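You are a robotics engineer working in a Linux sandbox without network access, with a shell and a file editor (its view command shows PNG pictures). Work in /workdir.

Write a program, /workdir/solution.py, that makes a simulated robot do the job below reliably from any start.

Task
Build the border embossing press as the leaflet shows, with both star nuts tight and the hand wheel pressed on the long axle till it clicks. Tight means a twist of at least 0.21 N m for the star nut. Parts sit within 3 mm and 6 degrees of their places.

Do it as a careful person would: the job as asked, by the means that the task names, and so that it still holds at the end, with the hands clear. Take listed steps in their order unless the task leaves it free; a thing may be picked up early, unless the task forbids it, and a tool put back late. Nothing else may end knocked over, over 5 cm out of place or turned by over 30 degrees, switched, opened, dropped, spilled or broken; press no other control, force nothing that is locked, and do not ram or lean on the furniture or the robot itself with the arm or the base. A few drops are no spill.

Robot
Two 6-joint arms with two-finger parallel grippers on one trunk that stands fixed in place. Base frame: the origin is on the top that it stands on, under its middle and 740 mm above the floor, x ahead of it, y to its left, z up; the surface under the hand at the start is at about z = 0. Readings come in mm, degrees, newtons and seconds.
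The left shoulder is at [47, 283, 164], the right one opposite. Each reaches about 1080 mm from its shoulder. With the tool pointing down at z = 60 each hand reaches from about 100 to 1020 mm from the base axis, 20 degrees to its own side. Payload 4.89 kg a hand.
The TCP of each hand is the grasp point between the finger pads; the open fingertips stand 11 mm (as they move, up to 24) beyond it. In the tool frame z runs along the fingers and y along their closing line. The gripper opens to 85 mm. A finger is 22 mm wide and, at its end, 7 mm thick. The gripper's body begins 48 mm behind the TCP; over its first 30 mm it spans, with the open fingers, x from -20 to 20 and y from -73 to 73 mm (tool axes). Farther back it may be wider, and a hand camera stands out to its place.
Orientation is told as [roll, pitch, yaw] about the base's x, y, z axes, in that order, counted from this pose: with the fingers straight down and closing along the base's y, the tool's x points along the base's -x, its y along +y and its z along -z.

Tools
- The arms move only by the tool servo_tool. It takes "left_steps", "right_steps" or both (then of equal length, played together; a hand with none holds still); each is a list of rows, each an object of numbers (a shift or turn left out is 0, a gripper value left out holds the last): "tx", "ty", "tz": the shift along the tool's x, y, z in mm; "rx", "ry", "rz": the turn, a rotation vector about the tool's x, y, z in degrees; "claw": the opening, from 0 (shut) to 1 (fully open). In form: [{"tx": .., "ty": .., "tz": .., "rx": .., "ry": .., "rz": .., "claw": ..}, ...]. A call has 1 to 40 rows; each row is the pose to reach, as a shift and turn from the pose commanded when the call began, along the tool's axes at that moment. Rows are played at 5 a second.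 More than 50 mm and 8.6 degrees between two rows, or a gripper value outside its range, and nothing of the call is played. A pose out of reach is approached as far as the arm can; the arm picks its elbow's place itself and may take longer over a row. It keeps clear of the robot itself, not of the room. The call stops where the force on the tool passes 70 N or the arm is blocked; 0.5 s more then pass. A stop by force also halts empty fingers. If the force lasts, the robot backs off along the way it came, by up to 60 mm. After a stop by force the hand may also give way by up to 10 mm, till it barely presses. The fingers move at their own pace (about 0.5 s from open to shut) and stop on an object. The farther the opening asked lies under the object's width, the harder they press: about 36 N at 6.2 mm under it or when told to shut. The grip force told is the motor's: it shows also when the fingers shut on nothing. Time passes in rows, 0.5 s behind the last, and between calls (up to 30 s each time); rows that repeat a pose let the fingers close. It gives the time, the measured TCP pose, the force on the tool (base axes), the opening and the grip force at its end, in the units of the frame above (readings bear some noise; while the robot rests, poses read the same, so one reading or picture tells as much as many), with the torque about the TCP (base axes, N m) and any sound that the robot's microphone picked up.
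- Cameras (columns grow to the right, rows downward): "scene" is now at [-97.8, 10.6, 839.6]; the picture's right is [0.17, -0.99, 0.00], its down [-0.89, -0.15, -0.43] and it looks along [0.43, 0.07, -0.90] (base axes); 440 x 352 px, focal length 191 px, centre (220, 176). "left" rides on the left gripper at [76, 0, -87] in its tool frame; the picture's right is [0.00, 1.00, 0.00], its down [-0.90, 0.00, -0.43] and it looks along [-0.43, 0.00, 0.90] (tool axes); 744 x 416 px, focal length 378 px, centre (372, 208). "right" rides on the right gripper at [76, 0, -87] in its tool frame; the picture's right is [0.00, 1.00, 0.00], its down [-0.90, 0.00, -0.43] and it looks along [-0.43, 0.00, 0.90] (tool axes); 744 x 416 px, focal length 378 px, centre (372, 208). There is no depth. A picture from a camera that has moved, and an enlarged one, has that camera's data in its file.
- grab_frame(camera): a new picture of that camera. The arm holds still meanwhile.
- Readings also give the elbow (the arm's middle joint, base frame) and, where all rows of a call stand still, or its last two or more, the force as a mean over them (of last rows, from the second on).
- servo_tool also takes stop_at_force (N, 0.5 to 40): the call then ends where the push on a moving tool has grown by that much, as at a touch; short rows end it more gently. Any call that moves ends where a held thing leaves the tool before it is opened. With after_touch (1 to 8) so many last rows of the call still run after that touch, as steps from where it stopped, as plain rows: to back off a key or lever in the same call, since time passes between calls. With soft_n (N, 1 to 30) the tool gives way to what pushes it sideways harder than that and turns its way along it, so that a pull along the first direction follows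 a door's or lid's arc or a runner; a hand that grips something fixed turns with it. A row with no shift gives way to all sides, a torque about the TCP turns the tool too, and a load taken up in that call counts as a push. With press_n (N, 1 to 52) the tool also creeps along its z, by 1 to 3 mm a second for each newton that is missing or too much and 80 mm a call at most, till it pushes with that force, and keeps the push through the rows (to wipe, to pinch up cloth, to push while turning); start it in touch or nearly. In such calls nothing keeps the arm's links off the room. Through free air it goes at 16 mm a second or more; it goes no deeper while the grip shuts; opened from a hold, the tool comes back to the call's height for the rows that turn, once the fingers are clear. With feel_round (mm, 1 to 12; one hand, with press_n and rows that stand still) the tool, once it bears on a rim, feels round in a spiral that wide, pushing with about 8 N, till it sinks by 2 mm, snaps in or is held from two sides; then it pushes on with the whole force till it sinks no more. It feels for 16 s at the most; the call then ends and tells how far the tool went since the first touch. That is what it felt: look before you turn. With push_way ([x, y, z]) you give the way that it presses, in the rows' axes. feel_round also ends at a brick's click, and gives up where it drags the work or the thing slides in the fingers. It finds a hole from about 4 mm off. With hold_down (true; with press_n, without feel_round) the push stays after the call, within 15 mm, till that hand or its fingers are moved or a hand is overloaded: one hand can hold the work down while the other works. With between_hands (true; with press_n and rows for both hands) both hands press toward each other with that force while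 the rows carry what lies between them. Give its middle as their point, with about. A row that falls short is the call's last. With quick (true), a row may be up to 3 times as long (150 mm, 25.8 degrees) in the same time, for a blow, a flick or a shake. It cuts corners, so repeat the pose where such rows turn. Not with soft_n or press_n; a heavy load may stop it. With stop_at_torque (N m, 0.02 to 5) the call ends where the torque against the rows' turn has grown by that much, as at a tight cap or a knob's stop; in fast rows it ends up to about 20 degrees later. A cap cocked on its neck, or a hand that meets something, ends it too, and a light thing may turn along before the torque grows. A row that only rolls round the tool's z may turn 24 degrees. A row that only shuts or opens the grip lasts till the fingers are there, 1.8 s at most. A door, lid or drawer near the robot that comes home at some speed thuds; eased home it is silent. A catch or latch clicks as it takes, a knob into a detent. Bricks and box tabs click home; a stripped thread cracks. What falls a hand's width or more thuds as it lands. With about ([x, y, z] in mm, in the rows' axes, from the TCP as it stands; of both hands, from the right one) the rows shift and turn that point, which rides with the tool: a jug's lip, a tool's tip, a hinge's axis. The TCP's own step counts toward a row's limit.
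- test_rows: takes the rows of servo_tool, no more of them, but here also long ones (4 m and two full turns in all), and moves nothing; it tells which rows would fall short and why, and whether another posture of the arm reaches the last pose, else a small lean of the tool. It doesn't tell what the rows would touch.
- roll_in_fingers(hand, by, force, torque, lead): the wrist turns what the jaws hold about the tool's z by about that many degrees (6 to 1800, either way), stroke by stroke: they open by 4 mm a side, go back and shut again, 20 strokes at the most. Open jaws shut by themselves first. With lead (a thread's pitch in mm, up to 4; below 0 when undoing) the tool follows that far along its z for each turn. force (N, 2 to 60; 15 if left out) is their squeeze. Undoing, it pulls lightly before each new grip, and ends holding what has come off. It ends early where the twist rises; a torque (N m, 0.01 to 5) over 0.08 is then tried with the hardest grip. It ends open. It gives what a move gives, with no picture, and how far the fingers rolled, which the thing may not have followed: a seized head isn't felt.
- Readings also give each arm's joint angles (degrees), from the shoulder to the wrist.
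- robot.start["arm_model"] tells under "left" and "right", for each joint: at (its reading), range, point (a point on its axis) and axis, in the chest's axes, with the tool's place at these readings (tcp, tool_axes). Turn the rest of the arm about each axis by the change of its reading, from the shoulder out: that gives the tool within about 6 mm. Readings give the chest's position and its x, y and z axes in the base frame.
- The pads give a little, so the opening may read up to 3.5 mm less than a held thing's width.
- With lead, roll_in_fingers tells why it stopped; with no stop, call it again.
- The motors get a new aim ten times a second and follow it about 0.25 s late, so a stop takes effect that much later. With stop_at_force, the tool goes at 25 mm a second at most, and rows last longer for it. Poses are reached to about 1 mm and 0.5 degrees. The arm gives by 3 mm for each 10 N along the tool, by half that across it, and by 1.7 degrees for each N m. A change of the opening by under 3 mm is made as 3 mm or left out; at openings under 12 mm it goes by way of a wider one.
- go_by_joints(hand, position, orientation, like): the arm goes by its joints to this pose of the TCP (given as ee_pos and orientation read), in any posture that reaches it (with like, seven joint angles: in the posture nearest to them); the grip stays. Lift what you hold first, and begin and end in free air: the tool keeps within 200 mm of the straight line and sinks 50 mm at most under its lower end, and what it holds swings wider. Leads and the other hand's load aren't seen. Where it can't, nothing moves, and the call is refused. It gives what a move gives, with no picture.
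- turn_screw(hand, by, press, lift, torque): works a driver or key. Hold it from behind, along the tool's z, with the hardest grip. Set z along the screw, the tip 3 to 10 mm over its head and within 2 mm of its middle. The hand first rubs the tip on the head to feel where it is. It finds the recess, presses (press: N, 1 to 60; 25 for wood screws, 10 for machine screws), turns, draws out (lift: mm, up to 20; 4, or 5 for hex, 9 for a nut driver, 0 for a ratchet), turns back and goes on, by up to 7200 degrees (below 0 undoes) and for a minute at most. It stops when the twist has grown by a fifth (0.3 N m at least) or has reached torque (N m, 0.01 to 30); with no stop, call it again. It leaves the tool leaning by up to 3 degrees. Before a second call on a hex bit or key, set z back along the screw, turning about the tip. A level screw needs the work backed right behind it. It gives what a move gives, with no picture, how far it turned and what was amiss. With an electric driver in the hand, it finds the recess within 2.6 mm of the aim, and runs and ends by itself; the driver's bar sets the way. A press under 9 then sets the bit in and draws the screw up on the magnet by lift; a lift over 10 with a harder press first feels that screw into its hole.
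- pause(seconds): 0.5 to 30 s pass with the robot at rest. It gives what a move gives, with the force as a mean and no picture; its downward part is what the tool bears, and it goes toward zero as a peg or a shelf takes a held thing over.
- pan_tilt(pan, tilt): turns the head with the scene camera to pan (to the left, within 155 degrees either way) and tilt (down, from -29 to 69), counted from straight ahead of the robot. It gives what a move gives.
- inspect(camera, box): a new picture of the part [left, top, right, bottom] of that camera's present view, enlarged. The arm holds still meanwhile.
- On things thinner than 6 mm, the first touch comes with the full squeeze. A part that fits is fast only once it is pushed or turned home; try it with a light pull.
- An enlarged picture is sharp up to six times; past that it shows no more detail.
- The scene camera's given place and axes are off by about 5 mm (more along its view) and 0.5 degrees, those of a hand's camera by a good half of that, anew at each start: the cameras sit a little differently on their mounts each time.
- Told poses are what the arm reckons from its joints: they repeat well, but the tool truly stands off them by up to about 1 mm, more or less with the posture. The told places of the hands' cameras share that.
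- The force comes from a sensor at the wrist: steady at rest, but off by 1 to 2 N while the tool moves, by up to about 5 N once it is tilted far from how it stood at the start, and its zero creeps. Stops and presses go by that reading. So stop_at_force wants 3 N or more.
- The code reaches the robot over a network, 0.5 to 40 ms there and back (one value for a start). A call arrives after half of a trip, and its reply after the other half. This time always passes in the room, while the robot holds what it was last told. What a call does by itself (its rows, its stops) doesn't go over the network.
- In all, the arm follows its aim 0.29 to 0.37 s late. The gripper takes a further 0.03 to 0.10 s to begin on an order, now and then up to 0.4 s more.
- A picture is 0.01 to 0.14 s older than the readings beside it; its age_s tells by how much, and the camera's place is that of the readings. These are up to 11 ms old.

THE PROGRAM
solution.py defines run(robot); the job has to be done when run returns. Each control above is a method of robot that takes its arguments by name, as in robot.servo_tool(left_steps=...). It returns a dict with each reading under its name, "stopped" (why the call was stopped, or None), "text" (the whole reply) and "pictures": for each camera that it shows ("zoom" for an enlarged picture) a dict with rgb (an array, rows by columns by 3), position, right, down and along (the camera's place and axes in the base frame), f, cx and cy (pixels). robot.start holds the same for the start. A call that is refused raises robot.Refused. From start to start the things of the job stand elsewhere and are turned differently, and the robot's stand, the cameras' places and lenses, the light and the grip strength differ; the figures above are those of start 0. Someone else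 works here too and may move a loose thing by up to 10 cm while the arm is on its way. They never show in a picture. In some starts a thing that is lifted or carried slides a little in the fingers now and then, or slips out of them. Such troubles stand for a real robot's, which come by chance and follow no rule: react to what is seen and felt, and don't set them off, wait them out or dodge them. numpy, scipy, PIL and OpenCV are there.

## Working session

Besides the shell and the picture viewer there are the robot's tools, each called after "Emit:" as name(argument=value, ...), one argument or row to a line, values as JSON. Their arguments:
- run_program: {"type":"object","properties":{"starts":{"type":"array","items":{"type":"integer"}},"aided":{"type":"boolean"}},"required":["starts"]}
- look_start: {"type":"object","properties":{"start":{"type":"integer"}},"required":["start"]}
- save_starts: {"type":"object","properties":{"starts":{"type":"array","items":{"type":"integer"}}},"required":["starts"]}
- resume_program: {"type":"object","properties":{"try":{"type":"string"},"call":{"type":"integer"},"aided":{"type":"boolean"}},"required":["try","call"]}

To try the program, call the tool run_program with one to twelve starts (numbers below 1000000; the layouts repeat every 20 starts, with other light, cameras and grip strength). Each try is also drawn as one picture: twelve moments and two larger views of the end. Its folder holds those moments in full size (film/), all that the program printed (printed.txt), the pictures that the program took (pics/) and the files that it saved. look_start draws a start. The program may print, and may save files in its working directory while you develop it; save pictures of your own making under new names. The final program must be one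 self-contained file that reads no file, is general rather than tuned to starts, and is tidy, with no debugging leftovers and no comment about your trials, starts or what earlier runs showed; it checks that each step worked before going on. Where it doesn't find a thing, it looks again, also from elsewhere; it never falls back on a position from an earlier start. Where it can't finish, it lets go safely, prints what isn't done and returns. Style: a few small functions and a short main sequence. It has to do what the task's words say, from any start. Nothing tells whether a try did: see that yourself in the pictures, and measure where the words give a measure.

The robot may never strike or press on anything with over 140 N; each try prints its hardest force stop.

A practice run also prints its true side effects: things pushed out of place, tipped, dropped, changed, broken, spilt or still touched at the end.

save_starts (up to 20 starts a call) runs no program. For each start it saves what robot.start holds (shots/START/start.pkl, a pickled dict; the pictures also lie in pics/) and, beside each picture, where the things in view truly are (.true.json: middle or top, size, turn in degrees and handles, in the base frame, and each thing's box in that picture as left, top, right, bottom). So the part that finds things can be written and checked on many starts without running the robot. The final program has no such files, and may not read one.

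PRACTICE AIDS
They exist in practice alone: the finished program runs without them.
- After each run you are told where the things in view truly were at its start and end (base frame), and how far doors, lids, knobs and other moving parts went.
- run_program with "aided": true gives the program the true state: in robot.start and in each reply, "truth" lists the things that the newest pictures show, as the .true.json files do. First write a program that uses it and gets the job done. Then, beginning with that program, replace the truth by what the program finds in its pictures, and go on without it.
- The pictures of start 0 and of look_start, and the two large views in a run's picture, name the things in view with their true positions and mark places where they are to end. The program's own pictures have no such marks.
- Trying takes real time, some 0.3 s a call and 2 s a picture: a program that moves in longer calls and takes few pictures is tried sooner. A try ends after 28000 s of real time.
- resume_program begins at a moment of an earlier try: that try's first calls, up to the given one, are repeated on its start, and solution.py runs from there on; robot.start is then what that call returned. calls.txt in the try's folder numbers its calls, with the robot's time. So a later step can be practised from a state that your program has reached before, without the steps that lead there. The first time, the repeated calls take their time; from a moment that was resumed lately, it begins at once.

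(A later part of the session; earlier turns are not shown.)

```bash
cd /workdir; cat src/25_parts.py src/30_fit.py
```

```text
def star(points, outer, inner, half_heights, axis=Z):
    tips, dips = circle(outer, sides=points), circle(inner, sides=2 * points)[1::2]
    return [np.array([p + z * Z for p in (0 * Z, dips[k - 1], tips[k], dips[k]) for z in half_heights])
            @ swing(Z, axis).T for k in range(points)]


def block_shape(height, grooved):
    """A bearing block: four flanges, and a half bore in the top (1) or bottom (-1) faces named."""
    def section(x):
        dip = np.sqrt(max(5.4 ** 2 - x ** 2, 0))
        return [(x, y, s * (height / 2 - dip * (s in grooved))) for y in both(10.5) for s in both(1)]

    xs = np.r_[11.55, 5.4 * np.cos(np.linspace(0, np.pi, 6)), -11.55]
    flanges = [box((11.55 * i, 17 * i), (7.5 * j, 10.5 * j), both(height / 2)) for i in both(1) for j in both(1)]
    return Solid([section(a) + section(b) for a, b in zip(xs, xs[1:])] + flanges)


def roller_shape(right_axle):
    return Solid([cylinder(14.5, -28.1 * Y, 28.1 * Y), cylinder(7.9, -42.3 * Y, 42.3 * Y),
                  cylinder(4.7, -right_axle * Y, 64 * Y)], step=3)


def rounded_slab(half_x, half_y, height, radius):
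    quarter = circle(1, sides=12)[:4, :2]
    return np.unique(np.vstack([box(both(half_x - radius * (1 - out * x)), both(half_y - radius * (1 - out * y)),
                                    (radius * (1 - up), height - radius * (1 - up)))
                                for out, up in quarter for x, y in quarter]).round(6), axis=0)


def frame_shape():
    pieces = [rounded_slab(80.6, 75.4, 17.6, 3.7)]
    for j in both(1):
        wall, stud = (46.6 * j, 59.9 * j), j * STUD
        pieces += [box((12.2 * i, 28 * i), wall, (17, 101.8)) for i in both(1)]
        pieces += [box(both(12.2), wall, (17, 30)), cylinder(4, stud + 101 * Z, stud + 121.3 * Z, 16)]
        pieces += [box((a * j, (a + 4) * j), both(22.5), (17, 26.9)) for a in (33.8, 62.7)]
        pieces += [box((33.8 * j, 66.7 * j), (18.5 * i, 22.5 * i), (17, 26.9)) for i in both(1)]
    return Solid(pieces, [(TRIANGLE, Z)], step=3)


def tray_shape():
    lips = [box(both(30), (26.35 * j, 29 * j), (17, 25.15)) for j in both(1)]
    return Solid([box(both(30), both(29), (13.45, 17)), box(both(12), both(17.85), (-25.15, 13.45))] + lips, step=2)


def plate_shape():
    holes = [(circle(4.7, j * STUD + 4 * k * Z), k * Z) for j in both(1) for k in both(1)]
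    return Solid([box(both(29), both(66.1), both(4))], holes, step=2.5)


def nut_shape():
    return Solid(star(7, 15, 12.9, (-2.5, 8)) + [cylinder(8.5, -8 * Z, -2.5 * Z)],
                 [(circle(4.3, 8 * k * Z), k * Z) for k in both(1)])


def wheel_shape():
    return Solid([piece @ turn(15 * Y) for piece in star(12, 24.15, 22.6, both(10.7), Y)],
                 [(circle(5.15, 10.7 * Y, Y), Y)], step=2)


def leaflet_shape(length):
    return Solid([[(x, y, z) for x, z in ((-96.5, 0), (96.5, 0), (0, 265)) for y in both(length / 2)]], step=8)


def turns(axis, count):
    return [turn(axis * 360 * k / count) for k in range(count)]


class Kind:
    """A sort of part, described in the way round that it sits in the press."""

    def __init__(self, name, colour, solid, alike, grips, spin=None):
        self.name, self.colour, self.solid = name, colour, solid
        self.alike = [pose(rotation=r) for r in alike]  # the turns that leave it looking the same
        self.grips = grips                              # (closing line, middle, width)
        self.spin = spin                                # the axis about which its turn in the press is free

    def spun_like(self, place, like):
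        """The pose, with its free turn taken from another one."""
        if self.spin is None:
            return place
        return pose(place[:3, 3], swing(like[:3, :3] @ self.spin, place[:3, :3] @ self.spin) @ like[:3, :3])


STUD = np.array([20.05, 53.15, 0])
TRIANGLE = np.array([(-43.8, -50.3, 17.6), (-69.4, -63.9, 17.6), (-69.4, -36.8, 17.6)])  # marks the wheel's side
BLOCK_GRIPS = [(Y, 0 * Z, 21), (X, 0 * Z, 34)]
HALF_TURN, EITHER_WAY_UP = turns(Z, 2), [a @ b for a in turns(Z, 2) for b in turns(X, 2)]
BRASS = Kind("brass block", "yellow", block_shape(16, [1]), HALF_TURN, BLOCK_GRIPS + [(Z, 0 * Z, 16)])
WHITE = Kind("white block", "pale", block_shape(30, [1, -1]), EITHER_WAY_UP, BLOCK_GRIPS + [(Z, 0 * Z, 30)])
BLACK = Kind("black block", "dark", block_shape(26, [-1]), HALF_TURN, BLOCK_GRIPS + [(Z, 0 * Z, 26)])
RUBBER = Kind("rubber roller", "dark", roller_shape(82), turns(Y, 24), [(X, 0 * Z, 29)], Y)
PATTERN = Kind("pattern roller", "yellow", roller_shape(64), [a @ b for a in HALF_TURN for b in turns(Y, 24)],
               [(X, 0 * Z, 29)], Y)
TRAY = Kind("feed tray", "pale", tray_shape(), HALF_TURN, [(Y, 19 * Z, 58), (X, 15 * Z, 60), (X, -6 * Z, 24),
                                                           (Y, -6 * Z, 36)])
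PLATE = Kind("top plate", "pink", plate_shape(), HALF_TURN, [(X, 0 * Z, 58)])
NUT = Kind("star nut", "dark", nut_shape(), turns(Z, 7), [(X, 0.75 * X + 3 * Z, 28.5), (Y, 3 * Z, 29.2)], Z)
WHEEL = Kind("hand wheel", "pink", wheel_shape(), turns(Y, 12), [(X, 0 * Z, 46.7), (Y, 0 * Z, 21.4)], Y)
ROLLERS = RUBBER, PATTERN
THIN = TRAY, PLATE  # these are best held deep in the fingers
FRAME = frame_shape()
FRAME_KIND = Kind("frame", "pale", FRAME, HALF_TURN, [])
BOARD_TOP = 9
BOARD = Solid([box(both(165), both(390), (-BOARD_TOP, 0))], step=8)
BORDER = Solid([box(both(900), (0, 200), (0, 900))], step=300)  # of the space that the arms keep to


# ---------------------------------------------------------------- fitting shapes to pictures

class View:
    """A picture with its camera's pose, and the hand's own parts that hide some of it."""

    def __init__(self, picture, mount, hand, blue):
        axes = np.column_stack([picture[key] for key in ("right", "down", "along")])
        self.told = pose(picture["position"], Rotation.from_matrix(axes).as_matrix())
        self.mount = mount      # how the camera sits, relative to where it is told to be
        self.shift = np.eye(4)  # a correction for this one picture
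        self.focal, self.centre = picture["f"], np.array([picture["cx"], picture["cy"]]) - 0.5
        self.rgb = np.asarray(picture["rgb"])
        self.size = np.array(self.rgb.shape[1::-1])
        self.hand, self.blue = list(hand), blue
        self.blurs = {}

    @property
    def camera(self):
        return self.shift @ self.told @ self.mount

    @property
    def eye(self):
        return self.camera[:3, 3]

    def project(self, points):
        local = apply(inv(self.camera), points)
        return self.centre + self.focal * local[..., :2] / np.maximum(local[..., 2:], 1)

    def shows(self, points, margin=2):
        pixels = self.project(points)
        return np.all((pixels > margin) & (pixels < self.size - 1 - margin), axis=-1)

    def sees(self, points, things):
        """Which of the points are in the picture and not behind the fingers or the things."""
        return self.shows(points) & ~hidden(points, self.eye, self.hand + list(things))

    def scale(self, point):
        """Pixels per mm at that point."""
        return self.focal / max(apply(inv(self.camera), point)[2], 1)

    def hues(self):
        """Warmth, greenness and brightness of each pixel."""
        red, green, blue = cv2.split(cv2.GaussianBlur(np.log(self.rgb.astype(np.float32) + 8), (0, 0), 1))
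        return np.dstack([red - blue, green - (red + blue) / 2, (red + green + blue) / 3])

    def tones(self, blur):
        """The picture's logarithmic colours, blurred by about so many pixels."""
        blur = 0.7 * 1.5 ** round(np.log(max(blur, 0.7) / 0.7) / np.log(1.5))
        if blur not in self.blurs:
            self.blurs[blur] = cv2.GaussianBlur(np.log(self.rgb.astype(np.float32) + 25), (0, 0), blur)
        return self.blurs[blur]

    def outline(self, things, grow=0):
        """A mask of the pixels that the things, as (solid, pose), cover."""
        mask = np.zeros(self.size[::-1], np.uint8)
        for solid, place in things:
            for piece in solid.pieces:
                points = apply(place, piece)
                if apply(inv(self.camera), points)[:, 2].min() > 5:
                    pixels = (self.project(points).clip(-20000, 20000) * 16).astype(np.int32)
                    cv2.fillConvexPoly(mask, cv2.convexHull(pixels), 1, shift=4)
        return cv2.dilate(mask, np.ones((2 * grow + 1,) * 2, np.uint8)) > 0


def sample(image, pixels):
    pixels = pixels.astype(np.float32)
    return cv2.remap(image, pixels[..., 0], pixels[..., 1], cv2.INTER_LINEAR, borderMode=cv2.BORDER_REPLICATE)


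def visible_edges(view, solid, place, others=()):
    """The edge points in sight: place, direction, the outward way across the edge, and weight."""
    point, along, n1, n2, length, sharp = solid.edges
    eye = apply(inv(place), view.eye)
    sight = unit(eye - point)
    face1, face2 = np.sum(n1 * sight, axis=1), np.sum(n2 * sight, axis=1)
    rim = face1 * face2 <= 0
    across = np.cross(along, sight)
    foreshortening = np.linalg.norm(across, axis=1)
    across = unit(across) * np.where(np.sum(across * (n1 + n2), axis=1) < 0, -1, 1)[:, None]
    world = apply(place, point)
    index = np.flatnonzero((rim | sharp & (face1 > 0.12) & (face2 > 0.12)) & (foreshortening > 0.25)
                           & view.shows(world))
    index = index[~solid.hides(point[index] + 0.1 * unit(n1 + n2)[index], eye)]
    for other, where in list(others) + view.hand:
        back = inv(where)
        index = index[~other.hides(apply(back, world[index]), apply(back, view.eye))]
    weight = length * foreshortening * np.where(rim, 1, 0.5)
    return world[index], along[index] @ place[:3, :3].T, across[index] @ place[:3, :3].T, weight[index]


def match_edges(view, solid, place, reach, others=()):
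    """For each edge point in sight, how far across it the picture's edge lies and how clear that is."""
    point, along, across, weight = visible_edges(view, solid, place, others)
    if not len(point):
        return point, across, weight, weight, weight
    scale = view.scale(place[:3, 3])
    reach = max(reach, 2.5 / scale)
    tones = view.tones(reach * scale / 6)
    offsets = np.linspace(-reach, reach, 21)
    line = point[:, None] + offsets[:, None] * across[:, None]
    profile = np.mean([sample(tones, view.project(line + k * along[:, None])) for k in (-0.5, 0, 0.5)], axis=0)
    slope = np.linalg.norm(profile[:, 2:] - profile[:, :-2], axis=2) * 2.5
    before, here, after = slope[:, :-2], slope[:, 1:-1], slope[:, 2:]
    clear = np.where((here >= before) & (here > after), here / (here + 0.15), 0)
    best = np.argmax(clear * np.exp(-(offsets[2:-2] / reach) ** 2), axis=1)
    before, here, after, clear = (v[np.arange(len(best)), best] for v in (before, here, after, clear))
    fine = ((after - before) / (4 * here - 2 * before - 2 * after + 1e-9)).clip(-0.5, 0.5)
    return point, across, offsets[2 + best] + fine * reach / 10, clear, weight


def edge_equations(view, solid, place, reach, others=()):
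    """Weighted linear equations of a small move of the thing and of the camera on its mount."""
    point, across, miss, clear, weight = match_edges(view, solid, place, reach, others)
    weight = np.sqrt(weight * clear ** 2 / (1 + (3 * miss / max(reach, 0.6)) ** 2))
    thing = np.c_[across, np.radians(np.cross(point - place[:3, 3], across))]
    axes = view.camera[:3, :3]
    camera = -np.c_[across @ axes, np.radians(np.cross(point - view.eye, across)) @ axes]
    return thing * weight[:, None], camera * weight[:, None], miss * weight


def refine(views, solid, place, others=(), reaches=(4, 3, 2, 2, 2, 1.3, 1.3, 0.8, 0.8), prior=None, firmness=None):
    """Moves a pose till the solid's edges lie on the pictures'; firmness ties it to the prior pose."""
    for reach in reaches:
        equations = [edge_equations(view, solid, place, reach, others) for view in views]
        matrix = [e[0] for e in equations] + [np.diag([0.3] * 3 + [0.1] * 3)]
        target = [e[2] for e in equations] + [np.zeros(6)]
        if prior is not None:
            matrix.append(firmness)
            target.append(firmness @ difference(place, prior))
        place = nudged(place, np.linalg.lstsq(np.vstack(matrix), np.concatenate(target), rcond=None)[0])
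    return place


def agreement(views, solid, place, others=()):
    """The share of the solid's edges in sight that the pictures show, and their length."""
    found = total = 0
    for view in views:
        _, _, miss, clear, weight = match_edges(view, solid, place, 1.2, others)
        slack = max(0.5, 0.8 / view.scale(place[:3, 3]))
        found += weight @ (np.minimum(1, clear / 0.5) ** 2 * np.exp(-(miss / slack) ** 2))
        total += weight.sum()
    return found / (total + 1e-9), total
```

```bash
cd /workdir; cat src/35_search.py src/40_arm.py
```

```text
class Match(NamedTuple):
    """How well a kind of part fits the pictures in a pose."""
    quality: float
    kind: Kind = None
    pose: np.ndarray = None


NO_MATCH = Match(0)


def best_of(matches):
    return max(matches, key=lambda match: match.quality)


class Patch:
    """The edges around a point as one view shows them, sorted by direction, for trying out many poses."""

    BINS = 12

    def __init__(self, view, middle, radius, slack):
        self.view, self.middle, self.cell = view, middle, max(0.9, radius / 36)
        self.axes = swing(Z, middle - view.eye)
        self.half, span = int((1.3 * radius + slack) / self.cell) + 2, int(slack / self.cell)
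        grid = np.mgrid[-self.half:self.half + 1, -self.half:self.half + 1].transpose(1, 2, 0) * self.cell
        tones = sample(view.tones(0.6 * self.cell * view.scale(middle)), view.project(middle + grid @ self.axes.T[:2]))
        du, dv = np.gradient(tones, axis=(0, 1))
        tensor = np.sum((du + 1j * dv) ** 2, axis=2)
        strength = np.abs(tensor) / (np.abs(tensor) + 0.04 ** 2)
        ways = np.arange(self.BINS)[:, None, None] * 2 * np.pi / self.BINS
        self.maps = (strength * np.exp(2.5 * (np.cos(np.angle(tensor) - ways) - 1))).astype(np.float32).ravel()
        self.shifts = np.mgrid[-span:span + 1, -span:span + 1].reshape(2, -1).T
        self.limit = self.half - span

    def best_shift(self, solid, rotation):
        """How well the solid, turned so, fits at its best place, and the line of sight to that place."""
        point, _, across, weight = visible_edges(self.view, solid, pose(self.middle, rotation))
        sight, side = (point - self.view.eye) @ self.axes, 2 * self.half + 1
        flat = sight[:, :2] / sight[:, 2:] * np.linalg.norm(self.middle - self.view.eye) / self.cell
        u, v = (flat.round().astype(int).clip(-self.limit, self.limit) + self.half).T
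        way = np.angle(across @ self.axes[:, 0] + 1j * (across @ self.axes[:, 1])) / np.pi * self.BINS
        index = (way.round().astype(int) % self.BINS * side + u) * side + v
        scores = weight @ (self.maps[index[:, None] + self.shifts @ (side, 1)] - 0.4)
        best = np.argmax(scores)
        return scores[best], unit(self.middle + self.axes[:, :2] @ self.shifts[best] * self.cell - self.view.eye)


def crossing(eyes, rays, near):
    """The point closest to the lines of sight."""
    across = [np.eye(3) - np.outer(ray, ray) for ray in rays] + [np.diag([1e-4, 1e-4, 0.02])]
    return np.linalg.solve(sum(across), sum(m @ p for m, p in zip(across, [*eyes, near])))


def distinct(rotations, kind, least):
    """The indices of the rotations that look at least so many degrees different from those kept before them."""
    alike, kept, seen = np.array([a[:3, :3] for a in kind.alike]), [], np.zeros((0, 9))
    for i, rotation in enumerate(rotations):
        if not np.any(seen @ rotation.ravel() > 1 + 2 * np.cos(np.radians(least))):
            kept.append(i)
            seen = np.vstack([seen, (rotation @ alike).reshape(-1, 9)])
    return kept


@functools.cache
def resting_ups(kind):
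    """The directions in a part that point up when it lies stably on a level top."""
    hull, faces = ConvexHull(kind.solid.corners), []
    middle = np.average([p.mean(axis=0) for p in kind.solid.pieces], 0, [ConvexHull(p).volume for p in kind.solid.pieces])
    for *normal, offset in np.unique(hull.equations.round(4), axis=0):
        foot = middle - (middle @ normal + offset) * np.array(normal)
        if np.all(hull.equations[:, :3] @ foot + hull.equations[:, 3] < 0.02):
            faces.append(-unit(normal))
    ups = []
    for up in sorted(faces, key=lambda up: -up[2]):
        if all(angle(a[:3, :3] @ up, other) > 10 for a in kind.alike for other in ups):
            ups.append(up)
    return ups


@functools.cache
def attitudes(kind, leaning):
    """Rotations to try: those of a part that lies level, or all that it can have when it leans on something."""
    rotations = Rotation.random(12000, 0).as_matrix() if leaning else [
        turn(yaw * Z) @ swing(up, Z) for up in resting_ups(kind) for yaw in range(0, 360, 10)]
    return [rotations[i] for i in distinct(rotations, kind, 13 if leaning else 8)]


def fit_quality(views, solid, place, others=()):
    """Evidence for a pose: the length of edges found, less a share of those looked for."""
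    share, length = agreement(views, solid, place, others)
    return (share - 0.4) * length


def search(views, kind, middle, rotations, others=(), tries=5):
    """The best fitting pose of a part near a point, out of the given rotations."""
    def guess(rotation):
        scores, rays = zip(*(patch.best_shift(solid, rotation) for patch in patches))
        point = crossing([view.eye for view in views], rays, middle)
        miss = max(np.linalg.norm(np.cross(point - view.eye, ray)) for view, ray in zip(views, rays))
        return Match(sum(scores) - 4 * max(0, miss - 1.5), kind, pose(point, rotation))

    def climb(best):
        for step in (6, 6, 6, 3):
            best = best_of([best] + [guess(turn(by * axis) @ best.pose[:3, :3])
                                     for axis in (X, Y, Z) for by in both(step)])
        return best

    solid = kind.solid
    patches = [Patch(view, middle, solid.radius, 6 + 0.3 * solid.radius) for view in views]
    guesses = sorted(map(guess, rotations), key=lambda match: -match.quality)[:8 * tries]
    guesses = [guesses[i] for i in distinct([match.pose[:3, :3] for match in guesses], kind, 25)[:tries]]
    reaches = np.array([3, 2.5, 2, 1.5, 1.2, 0.8, 0.8]) * patches[0].cell
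    fits = [refine(views, solid, match.pose, others, reaches) for match in guesses + list(map(climb, guesses[:2]))]
    fits.sort(key=lambda place: -fit_quality(views, solid, place, others))
    return max((refine(views, solid, place, others, (2, 2, 2, 1.3, 0.8, 0.8)) for place in fits[:2]),
               key=lambda place: fit_quality(views, solid, place, others))


def settled(views, kind, start, others, firmness):
    """The fit nearest to a pose, to which firmness ties it."""
    place = refine(views, kind.solid, start, others, prior=start, firmness=firmness)
    return Match(agreement(views, kind.solid, place, others)[0], kind, place)


def track(views, kind, guess, tool_axes, others):
    """The match of a part that may have slid or pivoted between the pads since it was at the guess."""
    firmness = np.c_[np.zeros((3, 3)), np.diag([1.2, 0.4, 1.2]) @ tool_axes.T]
    pivoted = [turn(by * tool_axes[:, 1]) @ guess[:3, :3] for by in range(-48, 49, 8)]
    pivoted += [guess[:3, :3] @ turn(by * Z) for by in range(-24, 25, 8) if kind is NUT]
    match = settled(views, kind, guess, others, firmness)
    starts = [search(views, kind, guess[:3, 3], pivoted, others, tries=2)]
    starts += [shifted(guess, -by * Z) for by in (4, 8, 12, 16, 20) if match.quality < 0.7]
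    slid = best_of(settled(views, kind, start, others, firmness) for start in starts)
    match = slid if slid.quality > max(match.quality + 0.06, 0.5) else match
    return match._replace(pose=kind.spun_like(match.pose, guess)) if kind in ROLLERS else match


def recentred(view, solid, guess, slack):
    """The pose, moved across the line of sight to where the solid fits the picture best."""
    ray = Patch(view, guess[:3, 3], solid.radius, slack).best_shift(solid, guess[:3, :3])[1]
    return pose(view.eye + ray * np.linalg.norm(guess[:3, 3] - view.eye), guess[:3, :3])


def calibrate(views, guess):
    """The camera's true seat on its mount and the frame's pose, from views with the hand held differently."""
    seen = [inv(view.camera) @ refine([view], FRAME, recentred(view, FRAME, guess, 14)) for view in views]

    def misfit(x):
        mount, frame = nudged(np.eye(4), x[:6]), nudged(guess, x[6:])
        errors = [difference(view.told @ mount @ one, frame) / (0.3, 0.3, 0.3, 0.1, 0.1, 0.1)
                  for view, one in zip(views, seen)]
        return np.r_[np.ravel(errors), x[:3] / 3, x[3:6] / 0.4, (frame[2, 3] - BOARD_TOP) / 0.3]

    x = least_squares(misfit, np.zeros(12), loss="soft_l1").x
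    return nudged(np.eye(4), x[:6]), nudged(guess, x[6:])


# ---------------------------------------------------------------- the arms

TOOL_DOWN = np.diag([-1.0, 1, -1])
CAMERA = pose((76, 0, -87), np.column_stack([Y, turn(-25.5 * Y) @ -X, turn(-25.5 * Y) @ Z]))
FULL_GAP, EMPTY = 85, 5
LAG = np.repeat((0.9, 0.45), 3)  # how far the tool may rest from its commanded pose
MAST = np.array([-100, 0])


class Posture(NamedTuple):
    """How an arm stands."""
    heading: float
    twist: float       # the last joint's angle
    wrist: np.ndarray  # points along the wrist, from the hand to the forearm
    elbow: np.ndarray  # where the forearm begins
    slack: float       # how far the arm is from its limits


def fingertip(gap):
    """How far the fingertips stand beyond the TCP."""
    return np.interp(gap, (0, 21, 35, 51, 68, 85), (24, 23.3, 22, 19.5, 15.8, 11))


def hand_pieces(gap):
    tip, pieces = fingertip(gap), []
    for j in both(1):
        y = j * (gap / 2 + np.array([0, 7, 14, 31]))
        pieces += [box(both(11), y[:2], (tip - 37.5, tip)), box(both(8), y[1:3], (tip - 40, tip - 6))]
        pieces.append(np.vstack([box(both(15), y[[0, 2]], [tip - 38]), box(both(15), y[[0, 3]], [tip - 47]),
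                                 box(both(18), (7 * j, 70 * j), (-95, -68))]))
    return pieces + [box(both(16), both(20), (-95, -49)), cylinder(39, -142 * Z, -97 * Z, 12),
                     box((-54, -30), both(17), (-120, -85)), box((66, 97), both(13), (-117, -84))]


@functools.cache
def hand_shape(gap):
    return Solid(hand_pieces(gap), step=5)


@functools.cache
def finger_shape(gap):
    """The fingers as the hand's camera sees them, with a margin."""
    return Solid([piece + 0.8 * np.sign(piece - piece.mean(axis=0)) for piece in hand_pieces(gap)[:6]])


def tool_axes(pointing, yaw):
    return swing(-Z, pointing) @ turn(yaw * Z) @ TOOL_DOWN


class Arm:
    """One arm with its gripper and camera."""

    def __init__(self, robot, side):
        self.robot, self.side = robot, side
        self.foot = np.add(robot.start["arm_model"][side]["point"][0], robot.start["chest position"])
        self.sign = np.sign(self.foot[1])
        self.mount = np.eye(4)  # how the camera truly sits, relative to where it is told to be
        self.blue = np.zeros(3)  # the board's colour in this camera
        self.held, self.hold = None, None  # the part in the fingers, and the tool's pose in that part's axes
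        self.width = 0  # the gap at which it is held
        self.aim = None  # the pose last commanded, which rows count from
        self.sounds = ""
        self.read(robot.start)

    def read(self, reply):
        angles = reply[self.side + "_orientation"]
        self.pose = pose(reply[self.side + "_ee_pos"],
                         Rotation.from_euler("xyz", angles, degrees=True).as_matrix() @ TOOL_DOWN)
        lag = np.zeros(6) if self.aim is None else difference(self.pose, self.aim)
        self.aim = nudged(self.pose, lag.clip(-LAG, LAG) * (abs(lag) < 3 * LAG))
        self.gap = reply[self.side + "_finger_gap"]
        self.force = np.array(reply[self.side + "_force"])
        self.stopped = reply["stopped"]
        self.sounds += str(reply.get("heard", ""))
        if self.held and self.gap < max(EMPTY, self.width - 6):
            self.width = self.gap
            raise Trouble(f"the {self.held.kind.name} has slipped")

    def posture(self, tool):
        """How the arm stands for a pose of the tool."""
        pointing = tool[:3, 2]
        wrist = tool[:3, 3] - 242 * pointing
        dx, dy = (wrist - self.foot)[:2]
        heading = np.arctan2(dy, dx) + self.sign * np.arcsin(min(1, 134 / np.hypot(dx, dy)))
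        ahead, left = np.array([[np.cos(heading), np.sin(heading), 0], [-np.sin(heading), np.cos(heading), 0]])
        outward, aside = unit(np.cross(pointing, left)), self.sign * left
        twist = np.degrees(np.arctan2(np.cross(outward, tool[:3, 0]) @ pointing, -outward @ tool[:3, 0]))
        knee, shoulder = wrist - 100 * outward, self.foot - 137 * aside
        span = np.linalg.norm(knee - shoulder)
        lean = (np.arctan2((knee - shoulder) @ ahead, (knee - shoulder)[2])
                - np.arccos(min(1, (425 ** 2 + span ** 2 - 392 ** 2) / (2 * 425 * span))))
        elbow = shoulder + 425 * (np.sin(lean) * ahead + np.cos(lean) * Z)
        hand = apply(tool, hand_shape(FULL_GAP).corners)
        points = np.array([wrist + 70 * pointing, wrist, wrist - 25 * pointing, wrist + 20 * outward, knee,
                           knee + 65 * aside, knee + 130 * aside])
        slack = min(span - 158, 790 - span, 166 - abs(twist), np.linalg.norm(elbow[:2] - MAST) - 150,
                    from_line(hand, shoulder, elbow) - 95, from_line(hand, self.foot, self.foot * (1, 1, 0)) - 115,
                    from_line(hand, elbow + 130 * aside, knee + 126 * aside) - 88,
                    np.linalg.norm((np.vstack([hand, points]) - self.foot * (1, -1, 1))[:, :2], axis=1).min() - 240)
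        return Posture(np.degrees(heading), twist, points, elbow + 130 * aside, slack)

    def bulk(self):
        """The hand, the wrist and the forearm as they stand now, as (solid, pose)."""
        posture = self.posture(self.pose)
        joints = [self.pose[:3, 3] - 120 * self.pose[:3, 2], *posture.wrist[[1, 4, 6]], posture.elbow]
        links = [cylinder(58, a - 15 * unit(b - a), b + 50 * unit(b - a), 8) for a, b in zip(joints, joints[1:])]
        return [(hand_shape(round(self.gap)), self.pose), (Solid(links, step=15), np.eye(4))]

    def yaw(self, tool):
        """The tool's yaw, counted so that it doesn't jump within the last joint's range."""
        flat = swing(tool[:3, 2], -Z) @ tool[:3, :3] @ TOOL_DOWN
        rough = sum(self.posture(tool)[:2])
        return rough + (np.degrees(np.arctan2(flat[1, 0], flat[0, 0])) - rough + 180) % 360 - 180

    def line(self, start, end, step=40):
        """Poses along the straight way between two poses, close enough together to be rows."""
        yaws = self.yaw(start), self.yaw(end)
        shift = end[:3, 3] - start[:3, 3]
        count = int(max(np.linalg.norm(shift) / step, np.hypot(angle(start[:3, 2], end[:3, 2]) * 1.3,
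                                                               yaws[1] - yaws[0]) / 7) - 1e-6) + 1
        return [pose(start[:3, 3] + t * shift, tool_axes((1 - t) * start[:3, 2] + t * end[:3, 2],
                                                         (1 - t) * yaws[0] + t * yaws[1]))
                for t in np.arange(1, count + 1) / count]

    def rows(self, poses, gap=None):
        rows, twist = [], np.zeros(3)
        for step in (inv(self.aim) @ tool for tool in poses):
            short = turn_vector(step[:3, :3])
            twist = min((short, short - 360 * unit(short)), key=lambda way: np.linalg.norm(way - twist))
            rows.append(dict(zip(("tx", "ty", "tz", "rx", "ry", "rz"), np.r_[step[:3, 3], twist].tolist())))
            if gap is not None:
                rows[-1]["claw"] = float(np.clip(gap / FULL_GAP, 0, 1))
        return {self.side + "_steps": rows}

    def play(self, poses, gap=None, **options):
        """Moves through the poses; tells whether it got to the end without a stop."""
        for i in range(0, len(poses), 40):
            reply = self.robot.servo_tool(**self.rows(poses[i:i + 40], gap), **options)
            self.aim = poses[i:i + 40][-1]
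            self.read(reply)
            if self.stopped:
                return False
        return True

    def travel(self, poses, gap):
        """Moves through poses in free air; if something is in the way after all, it backs off the way it came."""
        way = [self.aim] + poses
        if not self.play(poses, gap):
            reached = np.argmin([np.linalg.norm(difference(self.pose, tool)) for tool in way])
            for tool in way[:max(reached, 1)][::-1][:3]:
                self.move(tool, step=20)
            raise Trouble(f"the {self.side} arm has met something on its way")

    def move(self, tool, gap=None, step=40, **options):
        return self.play(self.line(self.aim, tool, step) + [tool], gap, **options)

    def shift(self, by, step=40, **options):
        return self.move(shifted(self.aim, by), step=step, **options)

    def grip(self, gap):
        self.play([self.aim], gap)

    def roll(self, by, **options):
        """Turns what is between the fingers about the tool's axis; tells how far."""
        reply = self.robot.roll_in_fingers(hand=self.side, by=by, **options)
        self.aim = None
        self.read(reply)
        return abs(reply["fingers rolled"])

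    def feel(self):
        self.read(self.robot.pause(seconds=0.5))

    def part_pose(self):
        return self.pose @ inv(self.hold)

    def settle(self, tool, point=0 * Z, slack=0.55):
        """Takes out what is left of the way to a pose, at a point in the tool's axes; tells whether it is there.

        The arm moves in steps of a millimetre, so the corrections are whole millimetres too.
        """
        for _ in range(3):
            error = np.r_[apply(tool, point) - apply(self.pose, point), difference(self.pose, tool)[3:]]
            if np.all(abs(error) < slack * np.repeat((1, 0.6), 3)):
                break
            if np.linalg.norm(self.force) > 20:
                return False
            twist = error[3:] * (abs(error[3:]) > 0.6 * slack)
            shift = error[:3] - np.cross(np.radians(twist), self.pose[:3, :3] @ point)
            if not self.move(nudged(self.aim, np.r_[shift.round(), twist]), step=10, stop_at_force=15):
                return False
        return abs(difference(self.pose, tool)).max() < 4

    def reaches(self, poses):
        keep = np.unique(np.linspace(len(poses) - 1, 0, min(len(poses), 30)).round().astype(int))
        return "fall short" not in self.robot.test_rows(**self.rows([poses[i] for i in keep]))["text"]

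    def view(self, middle=None, half=None):
        """A picture from the hand's camera; enlarged to about half mm around a point if one is given."""
        if middle is None:
            reply, name = self.robot.grab_frame(camera=self.side), self.side
        else:
            reply, name = self.robot.inspect(camera=self.side, box=self.region(middle, half)), "zoom"
        return View(reply["pictures"][name], self.mount, [(finger_shape(round(self.gap)), self.pose)], self.blue)

    def region(self, middle, half):
        whole = self.robot.start["pictures"][self.side]
        size = np.array(whole["rgb"].shape[1::-1])
        local = apply(inv(self.pose @ CAMERA @ self.mount), middle)
        scale = whole["f"] / max(local[2], 1)
        extent = size / 2 * np.clip(scale * half / (size[1] / 2), 1 / 6, 1)
        pixel = np.clip(scale * local[:2] + (whole["cx"], whole["cy"]), extent, size - extent)
        return [int(v) for v in np.r_[pixel - extent, pixel + extent].round()]


def eye_of(tool):
    return (tool @ CAMERA)[:3, 3]


def looking(target, distance, slant, yaw):
    """The tool pose whose camera faces the target from that distance, so many degrees off the vertical."""
    rotation = turn(yaw * Z) @ turn((25.5 - slant) * Y) @ TOOL_DOWN
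    return pose(target - rotation @ (CAMERA[:3, 3] + distance * CAMERA[:3, 2]), rotation)
```

```bash
cd /workdir; cat src/50_bench.py
```

```text
# ---------------------------------------------------------------- finding things on the bench

CELL = 2
GRID = np.mgrid[40:820:CELL, -800:950:CELL].transpose(1, 2, 0).astype(float)
NEEDED = {BRASS: 2, RUBBER: 1, WHITE: 2, PATTERN: 1, BLACK: 2, TRAY: 2, PLATE: 1, NUT: 2, WHEEL: 1}
ARM_FOOT = Solid([cylinder(80, -164 * Z, 0 * Z, 12)])


def board_colour(views):
    pixels = np.vstack([view.hues[::4, ::4].reshape(-1, 3) for view in views])
    return np.median(pixels[pixels[:, 0] < np.percentile(pixels[:, 0], 3) + 0.25], axis=0)


def colour_masks(hue, warmest=0.88):
    """Which hues, counted from the board's, are which colour; neutral ones are no warmer than warmest."""
    warm, green, bright = np.moveaxis(hue, -1, 0)
    pink, yellow = green < -0.25, (green > 0.13) & (warm > warmest + 0.27) | (green > 0.2)
    neutral = (warm > 0.25) & (warm < warmest) & ~pink & ~yellow
    return {"blue": warm < 0.22, "pink": pink, "yellow": yellow, "neutral": neutral,
            "pale": neutral & (bright > -0.45), "dark": neutral & (bright < 0.15)}


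def at_pixels(image, pixels):
    return image[tuple(pixels.round().astype(int).clip(0, np.subtract(image.shape[1::-1], 1)).T[::-1])]


def hues_at(view, points):
    return at_pixels(view.hues, view.project(points)) - view.blue


def colour_share(views, kind, place, others=()):
    """How much of a part shows its colour, and how much of it is in sight in all the views together."""
    points, hits, seen = apply(place, kind.solid.inside), 0, 0
    for view in views:
        in_sight = view.sees(points, others)
        hits += np.mean(in_sight & colour_masks(hues_at(view, points))[kind.colour])
        seen += np.mean(in_sight)
    return hits / (seen + 1e-9), seen


def largest_region(mask, gaps):
    """The cells of the largest region in a map; its pieces may be so many cells apart along x and y."""
    mask = cv2.morphologyEx(mask.astype(np.uint8), cv2.MORPH_OPEN, np.ones((3, 3), np.uint8))
    count, labels, stats, _ = cv2.connectedComponentsWithStats(cv2.dilate(mask, np.ones(gaps, np.uint8)))
    if count < 2:
        raise Trouble("the bench doesn't look as expected")
    return GRID[(labels == 1 + np.argmax(stats[1:, cv2.CC_STAT_AREA])) & (mask > 0)]


def colour_map(views, level, known=(), board=None):
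    """For each colour, the cells of a level plane that show it in most views."""
    points = np.dstack([GRID, np.full(GRID.shape[:2], level)])
    votes, seen = collections.defaultdict(float), 0
    for view in views:
        pixels = view.project(points)
        covered = view.outline(view.hand + list(known), grow=3).astype(np.float32)
        shown = view.shows(points) & (sample(covered, pixels) < 0.5)
        hue = sample(view.hues, pixels) - view.blue.astype(np.float32)
        wooden = (shown & (hue[..., 0] > 0.75) & (hue[..., 0] < 1.3) & (abs(hue[..., 1]) < 0.13)).astype(np.float32)
        wood = (cv2.blur(hue[..., 0] * wooden, (61, 61)) + 0.009) / (cv2.blur(wooden, (61, 61)) + 0.01)
        bare = board is not None and np.all(abs(apply(inv(board), points)[..., :2]) < (150, 375), axis=-1)
        for colour, mask in colour_masks(hue, np.where(bare, 0.93, wood - 0.17)).items():
            votes[colour] += mask & shown
        seen = seen + shown
    return {colour: vote > 0.6 * seen for colour, vote in votes.items()}


def spots(mask):
    """The middles and radii of the blobs in a map; a long or lumpy blob gives several."""
    mask = cv2.morphologyEx(mask.astype(np.uint8), cv2.MORPH_OPEN, np.ones((2, 2), np.uint8))
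    depth = cv2.distanceTransform(cv2.morphologyEx(mask, cv2.MORPH_CLOSE, np.ones((5, 5), np.uint8)), cv2.DIST_L2, 5)
    depth = cv2.GaussianBlur(depth, (0, 0), 1) * CELL
    left, found = depth.copy(), []
    while left.max() > 4.5:
        peak = np.unravel_index(np.argmax(left), left.shape)
        radius, away = depth[peak], np.linalg.norm(GRID - GRID[peak], axis=-1)
        labels = cv2.connectedComponents(((depth > 0.7 * radius) & (away < 3 * radius)).astype(np.uint8))[1]
        ridge = labels == labels[peak]
        if depth[ridge].max() < 1.15 * radius:
            found.append((GRID[ridge].mean(axis=0), radius))
        left[ridge | (away < radius + 6)] = 0
    return found


def hole_in_sight(views, place):
    """Evidence that the wheel has its hole on the side that this pose says: dark in the middle of that face only."""
    evidence = 0
    for view, side in itertools.product(views, both(1)):
        middle, ring = (apply(place, circle(radius, side * 10.7 * Y, Y)) for radius in (2, 11))
        facing = side * place[:3, 1] @ unit(view.eye - middle[0])
        if facing > 0.15 and view.shows(ring).all():
            inner, outer = (np.median(sample(view.tones(0), view.project(points)[None])[..., 0]) for points in (middle, ring))
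            evidence += side * facing * (outer - inner - 0.2)
    return evidence


class Thing:
    """A part whose place is known."""

    def __init__(self, kind, place):
        self.kind, self.pose = kind, place
        self.seat = None  # the seat in the press that it has been seen in
        self.tried = []   # the tool poses at which it was gone for
        self.fast = False  # whether it has been screwed tight or has clicked on


Sighting = collections.namedtuple("Sighting", "middle kinds match")


class Bench:
    """What is known of the board, the frame, the leaflet and the parts."""

    def __init__(self, views, arms):
        self.feet = [(ARM_FOOT, pose(arm.foot)) for arm in arms]
        self.bare = self.board = self.fixed = self.borders = None
        self.lay_out(views)
        self.frame, self.things, self.clutter = self.find_frame(views), [], []

    def lay_out(self, views):
        """Finds the board and the leaflet, and from them the space that the arms keep to."""
        self.bare = colour_map(views, BOARD_TOP)["blue"]
        middle, size, yaw = cv2.minAreaRect(largest_region(self.bare, (7, 7)).astype(np.float32))
        if abs(min(size) - 330) > 25 or abs(max(size) - 780) > 25:
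            raise Trouble("the board is not wholly in sight")
        self.board = pose((*middle, BOARD_TOP), turn(((yaw + 45) % 90 - 45) * Z))
        leaflet = self.find_leaflet(views)
        self.fixed = self.feet + [leaflet]
        self.borders = [(BORDER, pose(side * max(side * middle[1] + 760, 660) * Y, turn((90 - 90 * side) * Z)))
                        for side in both(1)] + [(BORDER, pose((leaflet[1][0, 3] + 90) * X, turn(-90 * Z)))]

    def on_board(self, margin, points=GRID):
        local = (points[..., :2] - self.board[:2, 3]) @ self.board[:2, :2]
        return np.all(abs(local) < np.add((165, 390), margin), axis=-1)

    def find_leaflet(self, views):
        """The standing leaflet as (solid, pose); taken to be longer where its ends aren't plain to see."""
        behind = (GRID[..., 0] > self.board[0, 3]) & ~self.on_board(4) & self.on_board((110, 0))
        paper = largest_region(colour_map(views, 0)["pale"] & behind, (5, 31))
        ys = np.unique(paper[:, 1])
        foot = np.array([paper[paper[:, 1] == y, 0].min() for y in ys])
        slope, offset = least_squares(lambda c: c[0] * ys + c[1] - foot, (0, np.median(foot)), loss="cauchy").x
        ends = np.percentile(ys[abs(slope * ys + offset - foot) < 16], (1, 99))
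        axes = turn(-np.degrees(np.arctan(slope)) * Z)
        return (leaflet_shape(420 + abs(np.ptp(ends) - 410)),
                pose((slope * ends.mean() + offset, ends.mean(), 0) + 94 * axes[:, 0], axes))

    def find_frame(self, views):
        maps = colour_map(views, BOARD_TOP + TRIANGLE[0, 2], board=self.board)
        middle, radius = max(spots(maps["neutral"] & self.on_board(0)), key=lambda spot: spot[1], default=(None, 0))
        if radius < 40:
            raise Trouble("the frame is not in sight")
        middle = np.array([*middle, BOARD_TOP])
        near = sorted(views, key=lambda view: np.linalg.norm(view.eye - middle))[:3]
        place = search(near, FRAME_KIND, middle, [turn(yaw * Z) for yaw in range(-90, 90, 5)])
        return max((place, place @ pose(rotation=turn(180 * Z))), key=lambda p: np.sum(
            np.linalg.norm(GRID[maps["pink"]] - apply(p, TRIANGLE.mean(axis=0))[:2], axis=1) < 15))

    def follow_frame(self, views):
        """Takes note if the frame, with what is in it, has been pushed about."""
        middle, others = self.frame[:3, 3], self.solids()[1:]
        seen = search(views, FRAME_KIND, middle, [turn(yaw * Z) @ self.frame[:3, :3] for yaw in range(-21, 22, 3)], others)
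        moved = nudged(self.frame, difference(self.frame, seen) * (1, 1, 0, 0, 0, 1))
        note("frame", difference(self.frame, seen), agreement(views, FRAME, moved, others), agreement(views, FRAME, self.frame, others))
        old, new = (agreement(views, FRAME, place, others)[0] for place in (self.frame, moved))
        if new > max(0.4, old + 0.05) and abs(difference(self.frame, moved)).max() > 1.2:
            for thing in self.built_in():
                thing.pose = moved @ inv(self.frame) @ thing.pose
            self.frame = moved

    def align(self, view, others):
        """Takes the small error out of a view's pose, with the frame as the reference."""
        seen = refine([view], FRAME, self.frame, others, (3, 2, 2, 1.3, 0.8, 0.8), self.frame, np.diag([1] * 3 + [3] * 3))
        note("  frame", difference(self.frame, seen), agreement([view], FRAME, seen, others))
        view.shift = self.frame @ inv(seen)

    def find_clutter(self, views):
        """Notes the larger things that lie beside the board, such as a cloth, as mounds."""
        mask = colour_map(views, 10, self.solids() + self.fixed, self.board)["neutral"]
        mask &= self.on_board((60, 320)) & ~self.on_board(5)
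        mask = cv2.morphologyEx(mask.astype(np.uint8), cv2.MORPH_CLOSE, np.ones((5, 5), np.uint8))
        count, labels = cv2.connectedComponents(cv2.morphologyEx(mask, cv2.MORPH_OPEN, np.ones((7, 7), np.uint8)))
        for region in (GRID[labels == label] for label in range(1, count)):
            if len(region) * CELL ** 2 > 6000:
                middle, rim = region.mean(axis=0), region[ConvexHull(region).vertices]
                mound = [(*share * (point - middle), z) for point in rim for share, z in ((1, 0), (1, 20), (0.7, 50))]
                self.clutter.append((Solid([mound], step=8), pose((*middle, 0))))

    def press(self, but=None):
        """The frame and what is built into it, as (solid, pose)."""
        return [(FRAME, self.frame)] + [(t.kind.solid, t.pose) for t in self.built_in() if t is not but]

    def solids(self, but=None):
        return self.press(but) + [(t.kind.solid, t.pose) for t in self.loose() if t is not but]

    def obstacles(self, but=None):
        return [(BOARD, self.board)] + self.borders + self.fixed + self.solids(but)

    def near_press(self, point, within):
        return np.linalg.norm((point - self.frame[:3, 3])[:2]) < within

    def built_in(self):
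        return [thing for thing in self.things if thing.seat]

    def loose(self, kind=None):
        return [thing for thing in self.things if kind in (None, thing.kind) and not thing.seat]

    def neighbours(self, thing, within):
        """The other loose parts close to one, the nearest first."""
        gaps = {other: apart(thing.kind.solid, thing.pose, [(other.kind.solid, other.pose)], within)
                for other in self.loose() if other is not thing}
        return sorted((other for other in gaps if gaps[other] < within), key=gaps.get)

    def missing(self):
        return [kind for kind in NEEDED if sum(thing.kind is kind for thing in self.things) < NEEDED[kind]]

    def free_spots(self, arm, kind):
        """A few places with bare board all round, within easy reach of the arm."""
        free = cv2.morphologyEx(self.bare.astype(np.uint8), cv2.MORPH_CLOSE, np.ones((3, 3), np.uint8))
        for solid, place in self.solids(arm.held):
            corners = (apply(place, solid.corners)[:, 1::-1] - GRID[0, 0, ::-1]) / CELL
            cv2.fillConvexPoly(free, cv2.convexHull(corners.round().astype(np.int32)), 0)
        space = cv2.distanceTransform(free, cv2.DIST_L2, 5) * CELL - kind.solid.radius
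        worth = np.minimum(space, 45) - 0.08 * np.linalg.norm(GRID - (390, arm.sign * 200), axis=-1)
        worth[(space < -0.2 * kind.solid.radius) | (np.linalg.norm(GRID - arm.foot[:2], axis=-1) < 250)] = -np.inf
        found = []
        while len(found) < 4 and worth.max() > -np.inf:
            found.append(GRID[np.unravel_index(np.argmax(worth), worth.shape)])
            worth[np.linalg.norm(GRID - found[-1], axis=-1) < 50] = -np.inf
        return found

    def clear_views(self, views, point, radius, but=None):
        """The views that show the surroundings of a point best."""
        points = point + np.vstack([circle(radius, sides=12), circle(radius / 2, sides=6)])
        blinds = self.solids(but) + self.fixed
        rated = [(view.sees(points, blinds).mean(),
                  view.scale(point) * unit(point - view.eye)[2] ** 2, view) for view in views]
        return [view for share, _, view in sorted(rated, key=lambda r: -r[0] * r[1]) if share > 0.45][:3]

    def identify(self, views, kinds, middle, known=None, leanings=(False, True)):
        """The best match among the kinds near a point, where a known part may have been seen before."""
        near = [(s, p) for s, p in self.solids(known) if np.linalg.norm(p[:3, 3] - middle) < s.radius + 130]
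        if not views:
            return NO_MATCH
        matches = [self.rate(views, known.kind, refine(views, known.kind.solid, known.pose, near), near) if known
                   else NO_MATCH]
        for leaning in leanings:
            if not leaning or best_of(matches).quality < 0.75:
                matches += [self.rate(views, kind, search(views, kind, middle, attitudes(kind, leaning), near), near)
                            for kind in kinds]
        return best_of(matches)

    def rate(self, views, kind, place, others):
        """How well a part fits there; it has to show its colour too, and not sink into the board or the press."""
        if kind is WHEEL and hole_in_sight(views, place) < 0:
            place = place @ pose(rotation=turn(180 * Z))
        share, length = agreement(views, kind.solid, place, others)
        quality = share * min(1, length / (3 * kind.solid.radius * len(views))) ** 0.5
        possible = (quality > 0.4 and place[2, 3] < 190 and colour_share(views, kind, place, others)[0] > 0.3
                    and distance(kind.solid, place, [(BOARD, self.board)] + self.press()) > -4.5)
        return Match(quality, kind, place) if possible else NO_MATCH

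    def forget_gone(self, views):
        """Forgets the loose parts that the views show to be no longer in their places."""
        for thing in self.loose():
            shown = self.clear_views(views, thing.pose[:3, 3], 15, thing)
            share, seen = colour_share(shown, thing.kind, thing.pose, self.solids(thing))
            if seen > 0.5 and share < 0.3:
                note("gone", thing.kind.name, thing.pose[:3, 3], share, seen)
                self.things.remove(thing)

    def sightings(self, views, margin):
        """The unexplained blobs of colour that could be missing parts, the best matches first."""
        maps, found = colour_map(views, 20, self.solids() + self.fixed, self.board), []
        for colour in ("pink", "yellow", "neutral"):
            for xy, radius in spots(maps[colour] & self.on_board(margin) & (GRID[..., 0] > 80)):
                around, middle = np.linalg.norm(GRID - xy, axis=-1) < 7, np.array([*xy, 20])
                kinds = [kind for kind in self.missing()
                         if radius < 1.2 * kind.solid.radius and maps[kind.colour][around].mean() > 0.25]
                if kinds:
                    match = self.identify(self.clear_views(views, middle, radius + 8), kinds, middle, leanings=[False])
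                    found.append(Sighting(middle if match is NO_MATCH else match.pose[:3, 3], kinds, match))
        return sorted(found, key=lambda sighting: -sighting.match.quality)

    def adopt(self, match, least):
        """Adds a missing part if its match is that good, or better still off the board; tells whether it did."""
        if match.kind not in self.missing() or match.quality < least + 0.1 * ~self.on_board(20, match.pose[:3, 3]):
            return False
        core = apply(match.pose, 0.5 * match.kind.solid.corners)
        if any(solid.clearance(apply(inv(place), core)).min() < 0 for solid, place in self.solids()[1:]):
            return False
        self.things.append(Thing(match.kind, match.pose))
        note("found", match.kind.name, match.quality, match.pose[:3, 3], turn_vector(match.pose[:3, :3]).round())
        return True

    def nooks(self):
        """Points of the space on and beside the known things, and along the leaflet's foot."""
        points = []
        for solid, place in self.solids() + self.fixed[-1:]:
            corners = apply(place, solid.corners)
            low, high = corners.min(axis=0) - 42, corners.max(axis=0) + 42
            low[2], high[2] = 7, high[2] - 14 if high[2] < 250 else 50
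            points.append(box(*(7 * np.arange(a // 7, b // 7 + 1) for a, b in zip(low, high))))
        points = np.unique(np.vstack(points), axis=0)
        return points[BOARD.clearance(apply(inv(self.board), points)) > 2]

    def heaps(self, views, kind):
        """Where the nooks show a part's colour from every side and nothing known explains it; the plainest first."""
        frame, points, solids = apply(self.frame, FRAME.inside), self.nooks(), self.solids() + self.fixed
        lookalikes = [(t.kind.solid, t.pose) for t in self.things if t.kind.colour == kind.colour]
        lookalikes += self.fixed[-1:] * (kind.colour == "pale")
        coloured = []
        for view in views:
            beige = np.median(np.r_[0.93, hues_at(view, frame)[view.shows(frame), 0]])
            coloured.append(view.shows(points) & colour_masks(hues_at(view, points), beige - 0.05)[kind.colour])
        likely = np.sum(coloured, axis=0) > 1
        points, coloured = points[likely], np.array(coloured)[:, likely]
        seen = np.array([view.sees(points, solids) for view in views])
        new = [~at_pixels(view.outline(lookalikes, 3), view.project(points)) for view in views]
        points = points[(seen.sum(axis=0) > 1) & np.all(coloured | ~seen, axis=0) & np.any(seen & new, axis=0)]
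        while len(points):
            close = max(KDTree(points).query_ball_point(points, 0.75 * kind.solid.radius), key=len)
            note("  heap", points[close].mean(axis=0), len(close), len(points))
            if len(close) < 3:
                return
            yield points[close].mean(axis=0)
            points = np.delete(points, close, axis=0)
```

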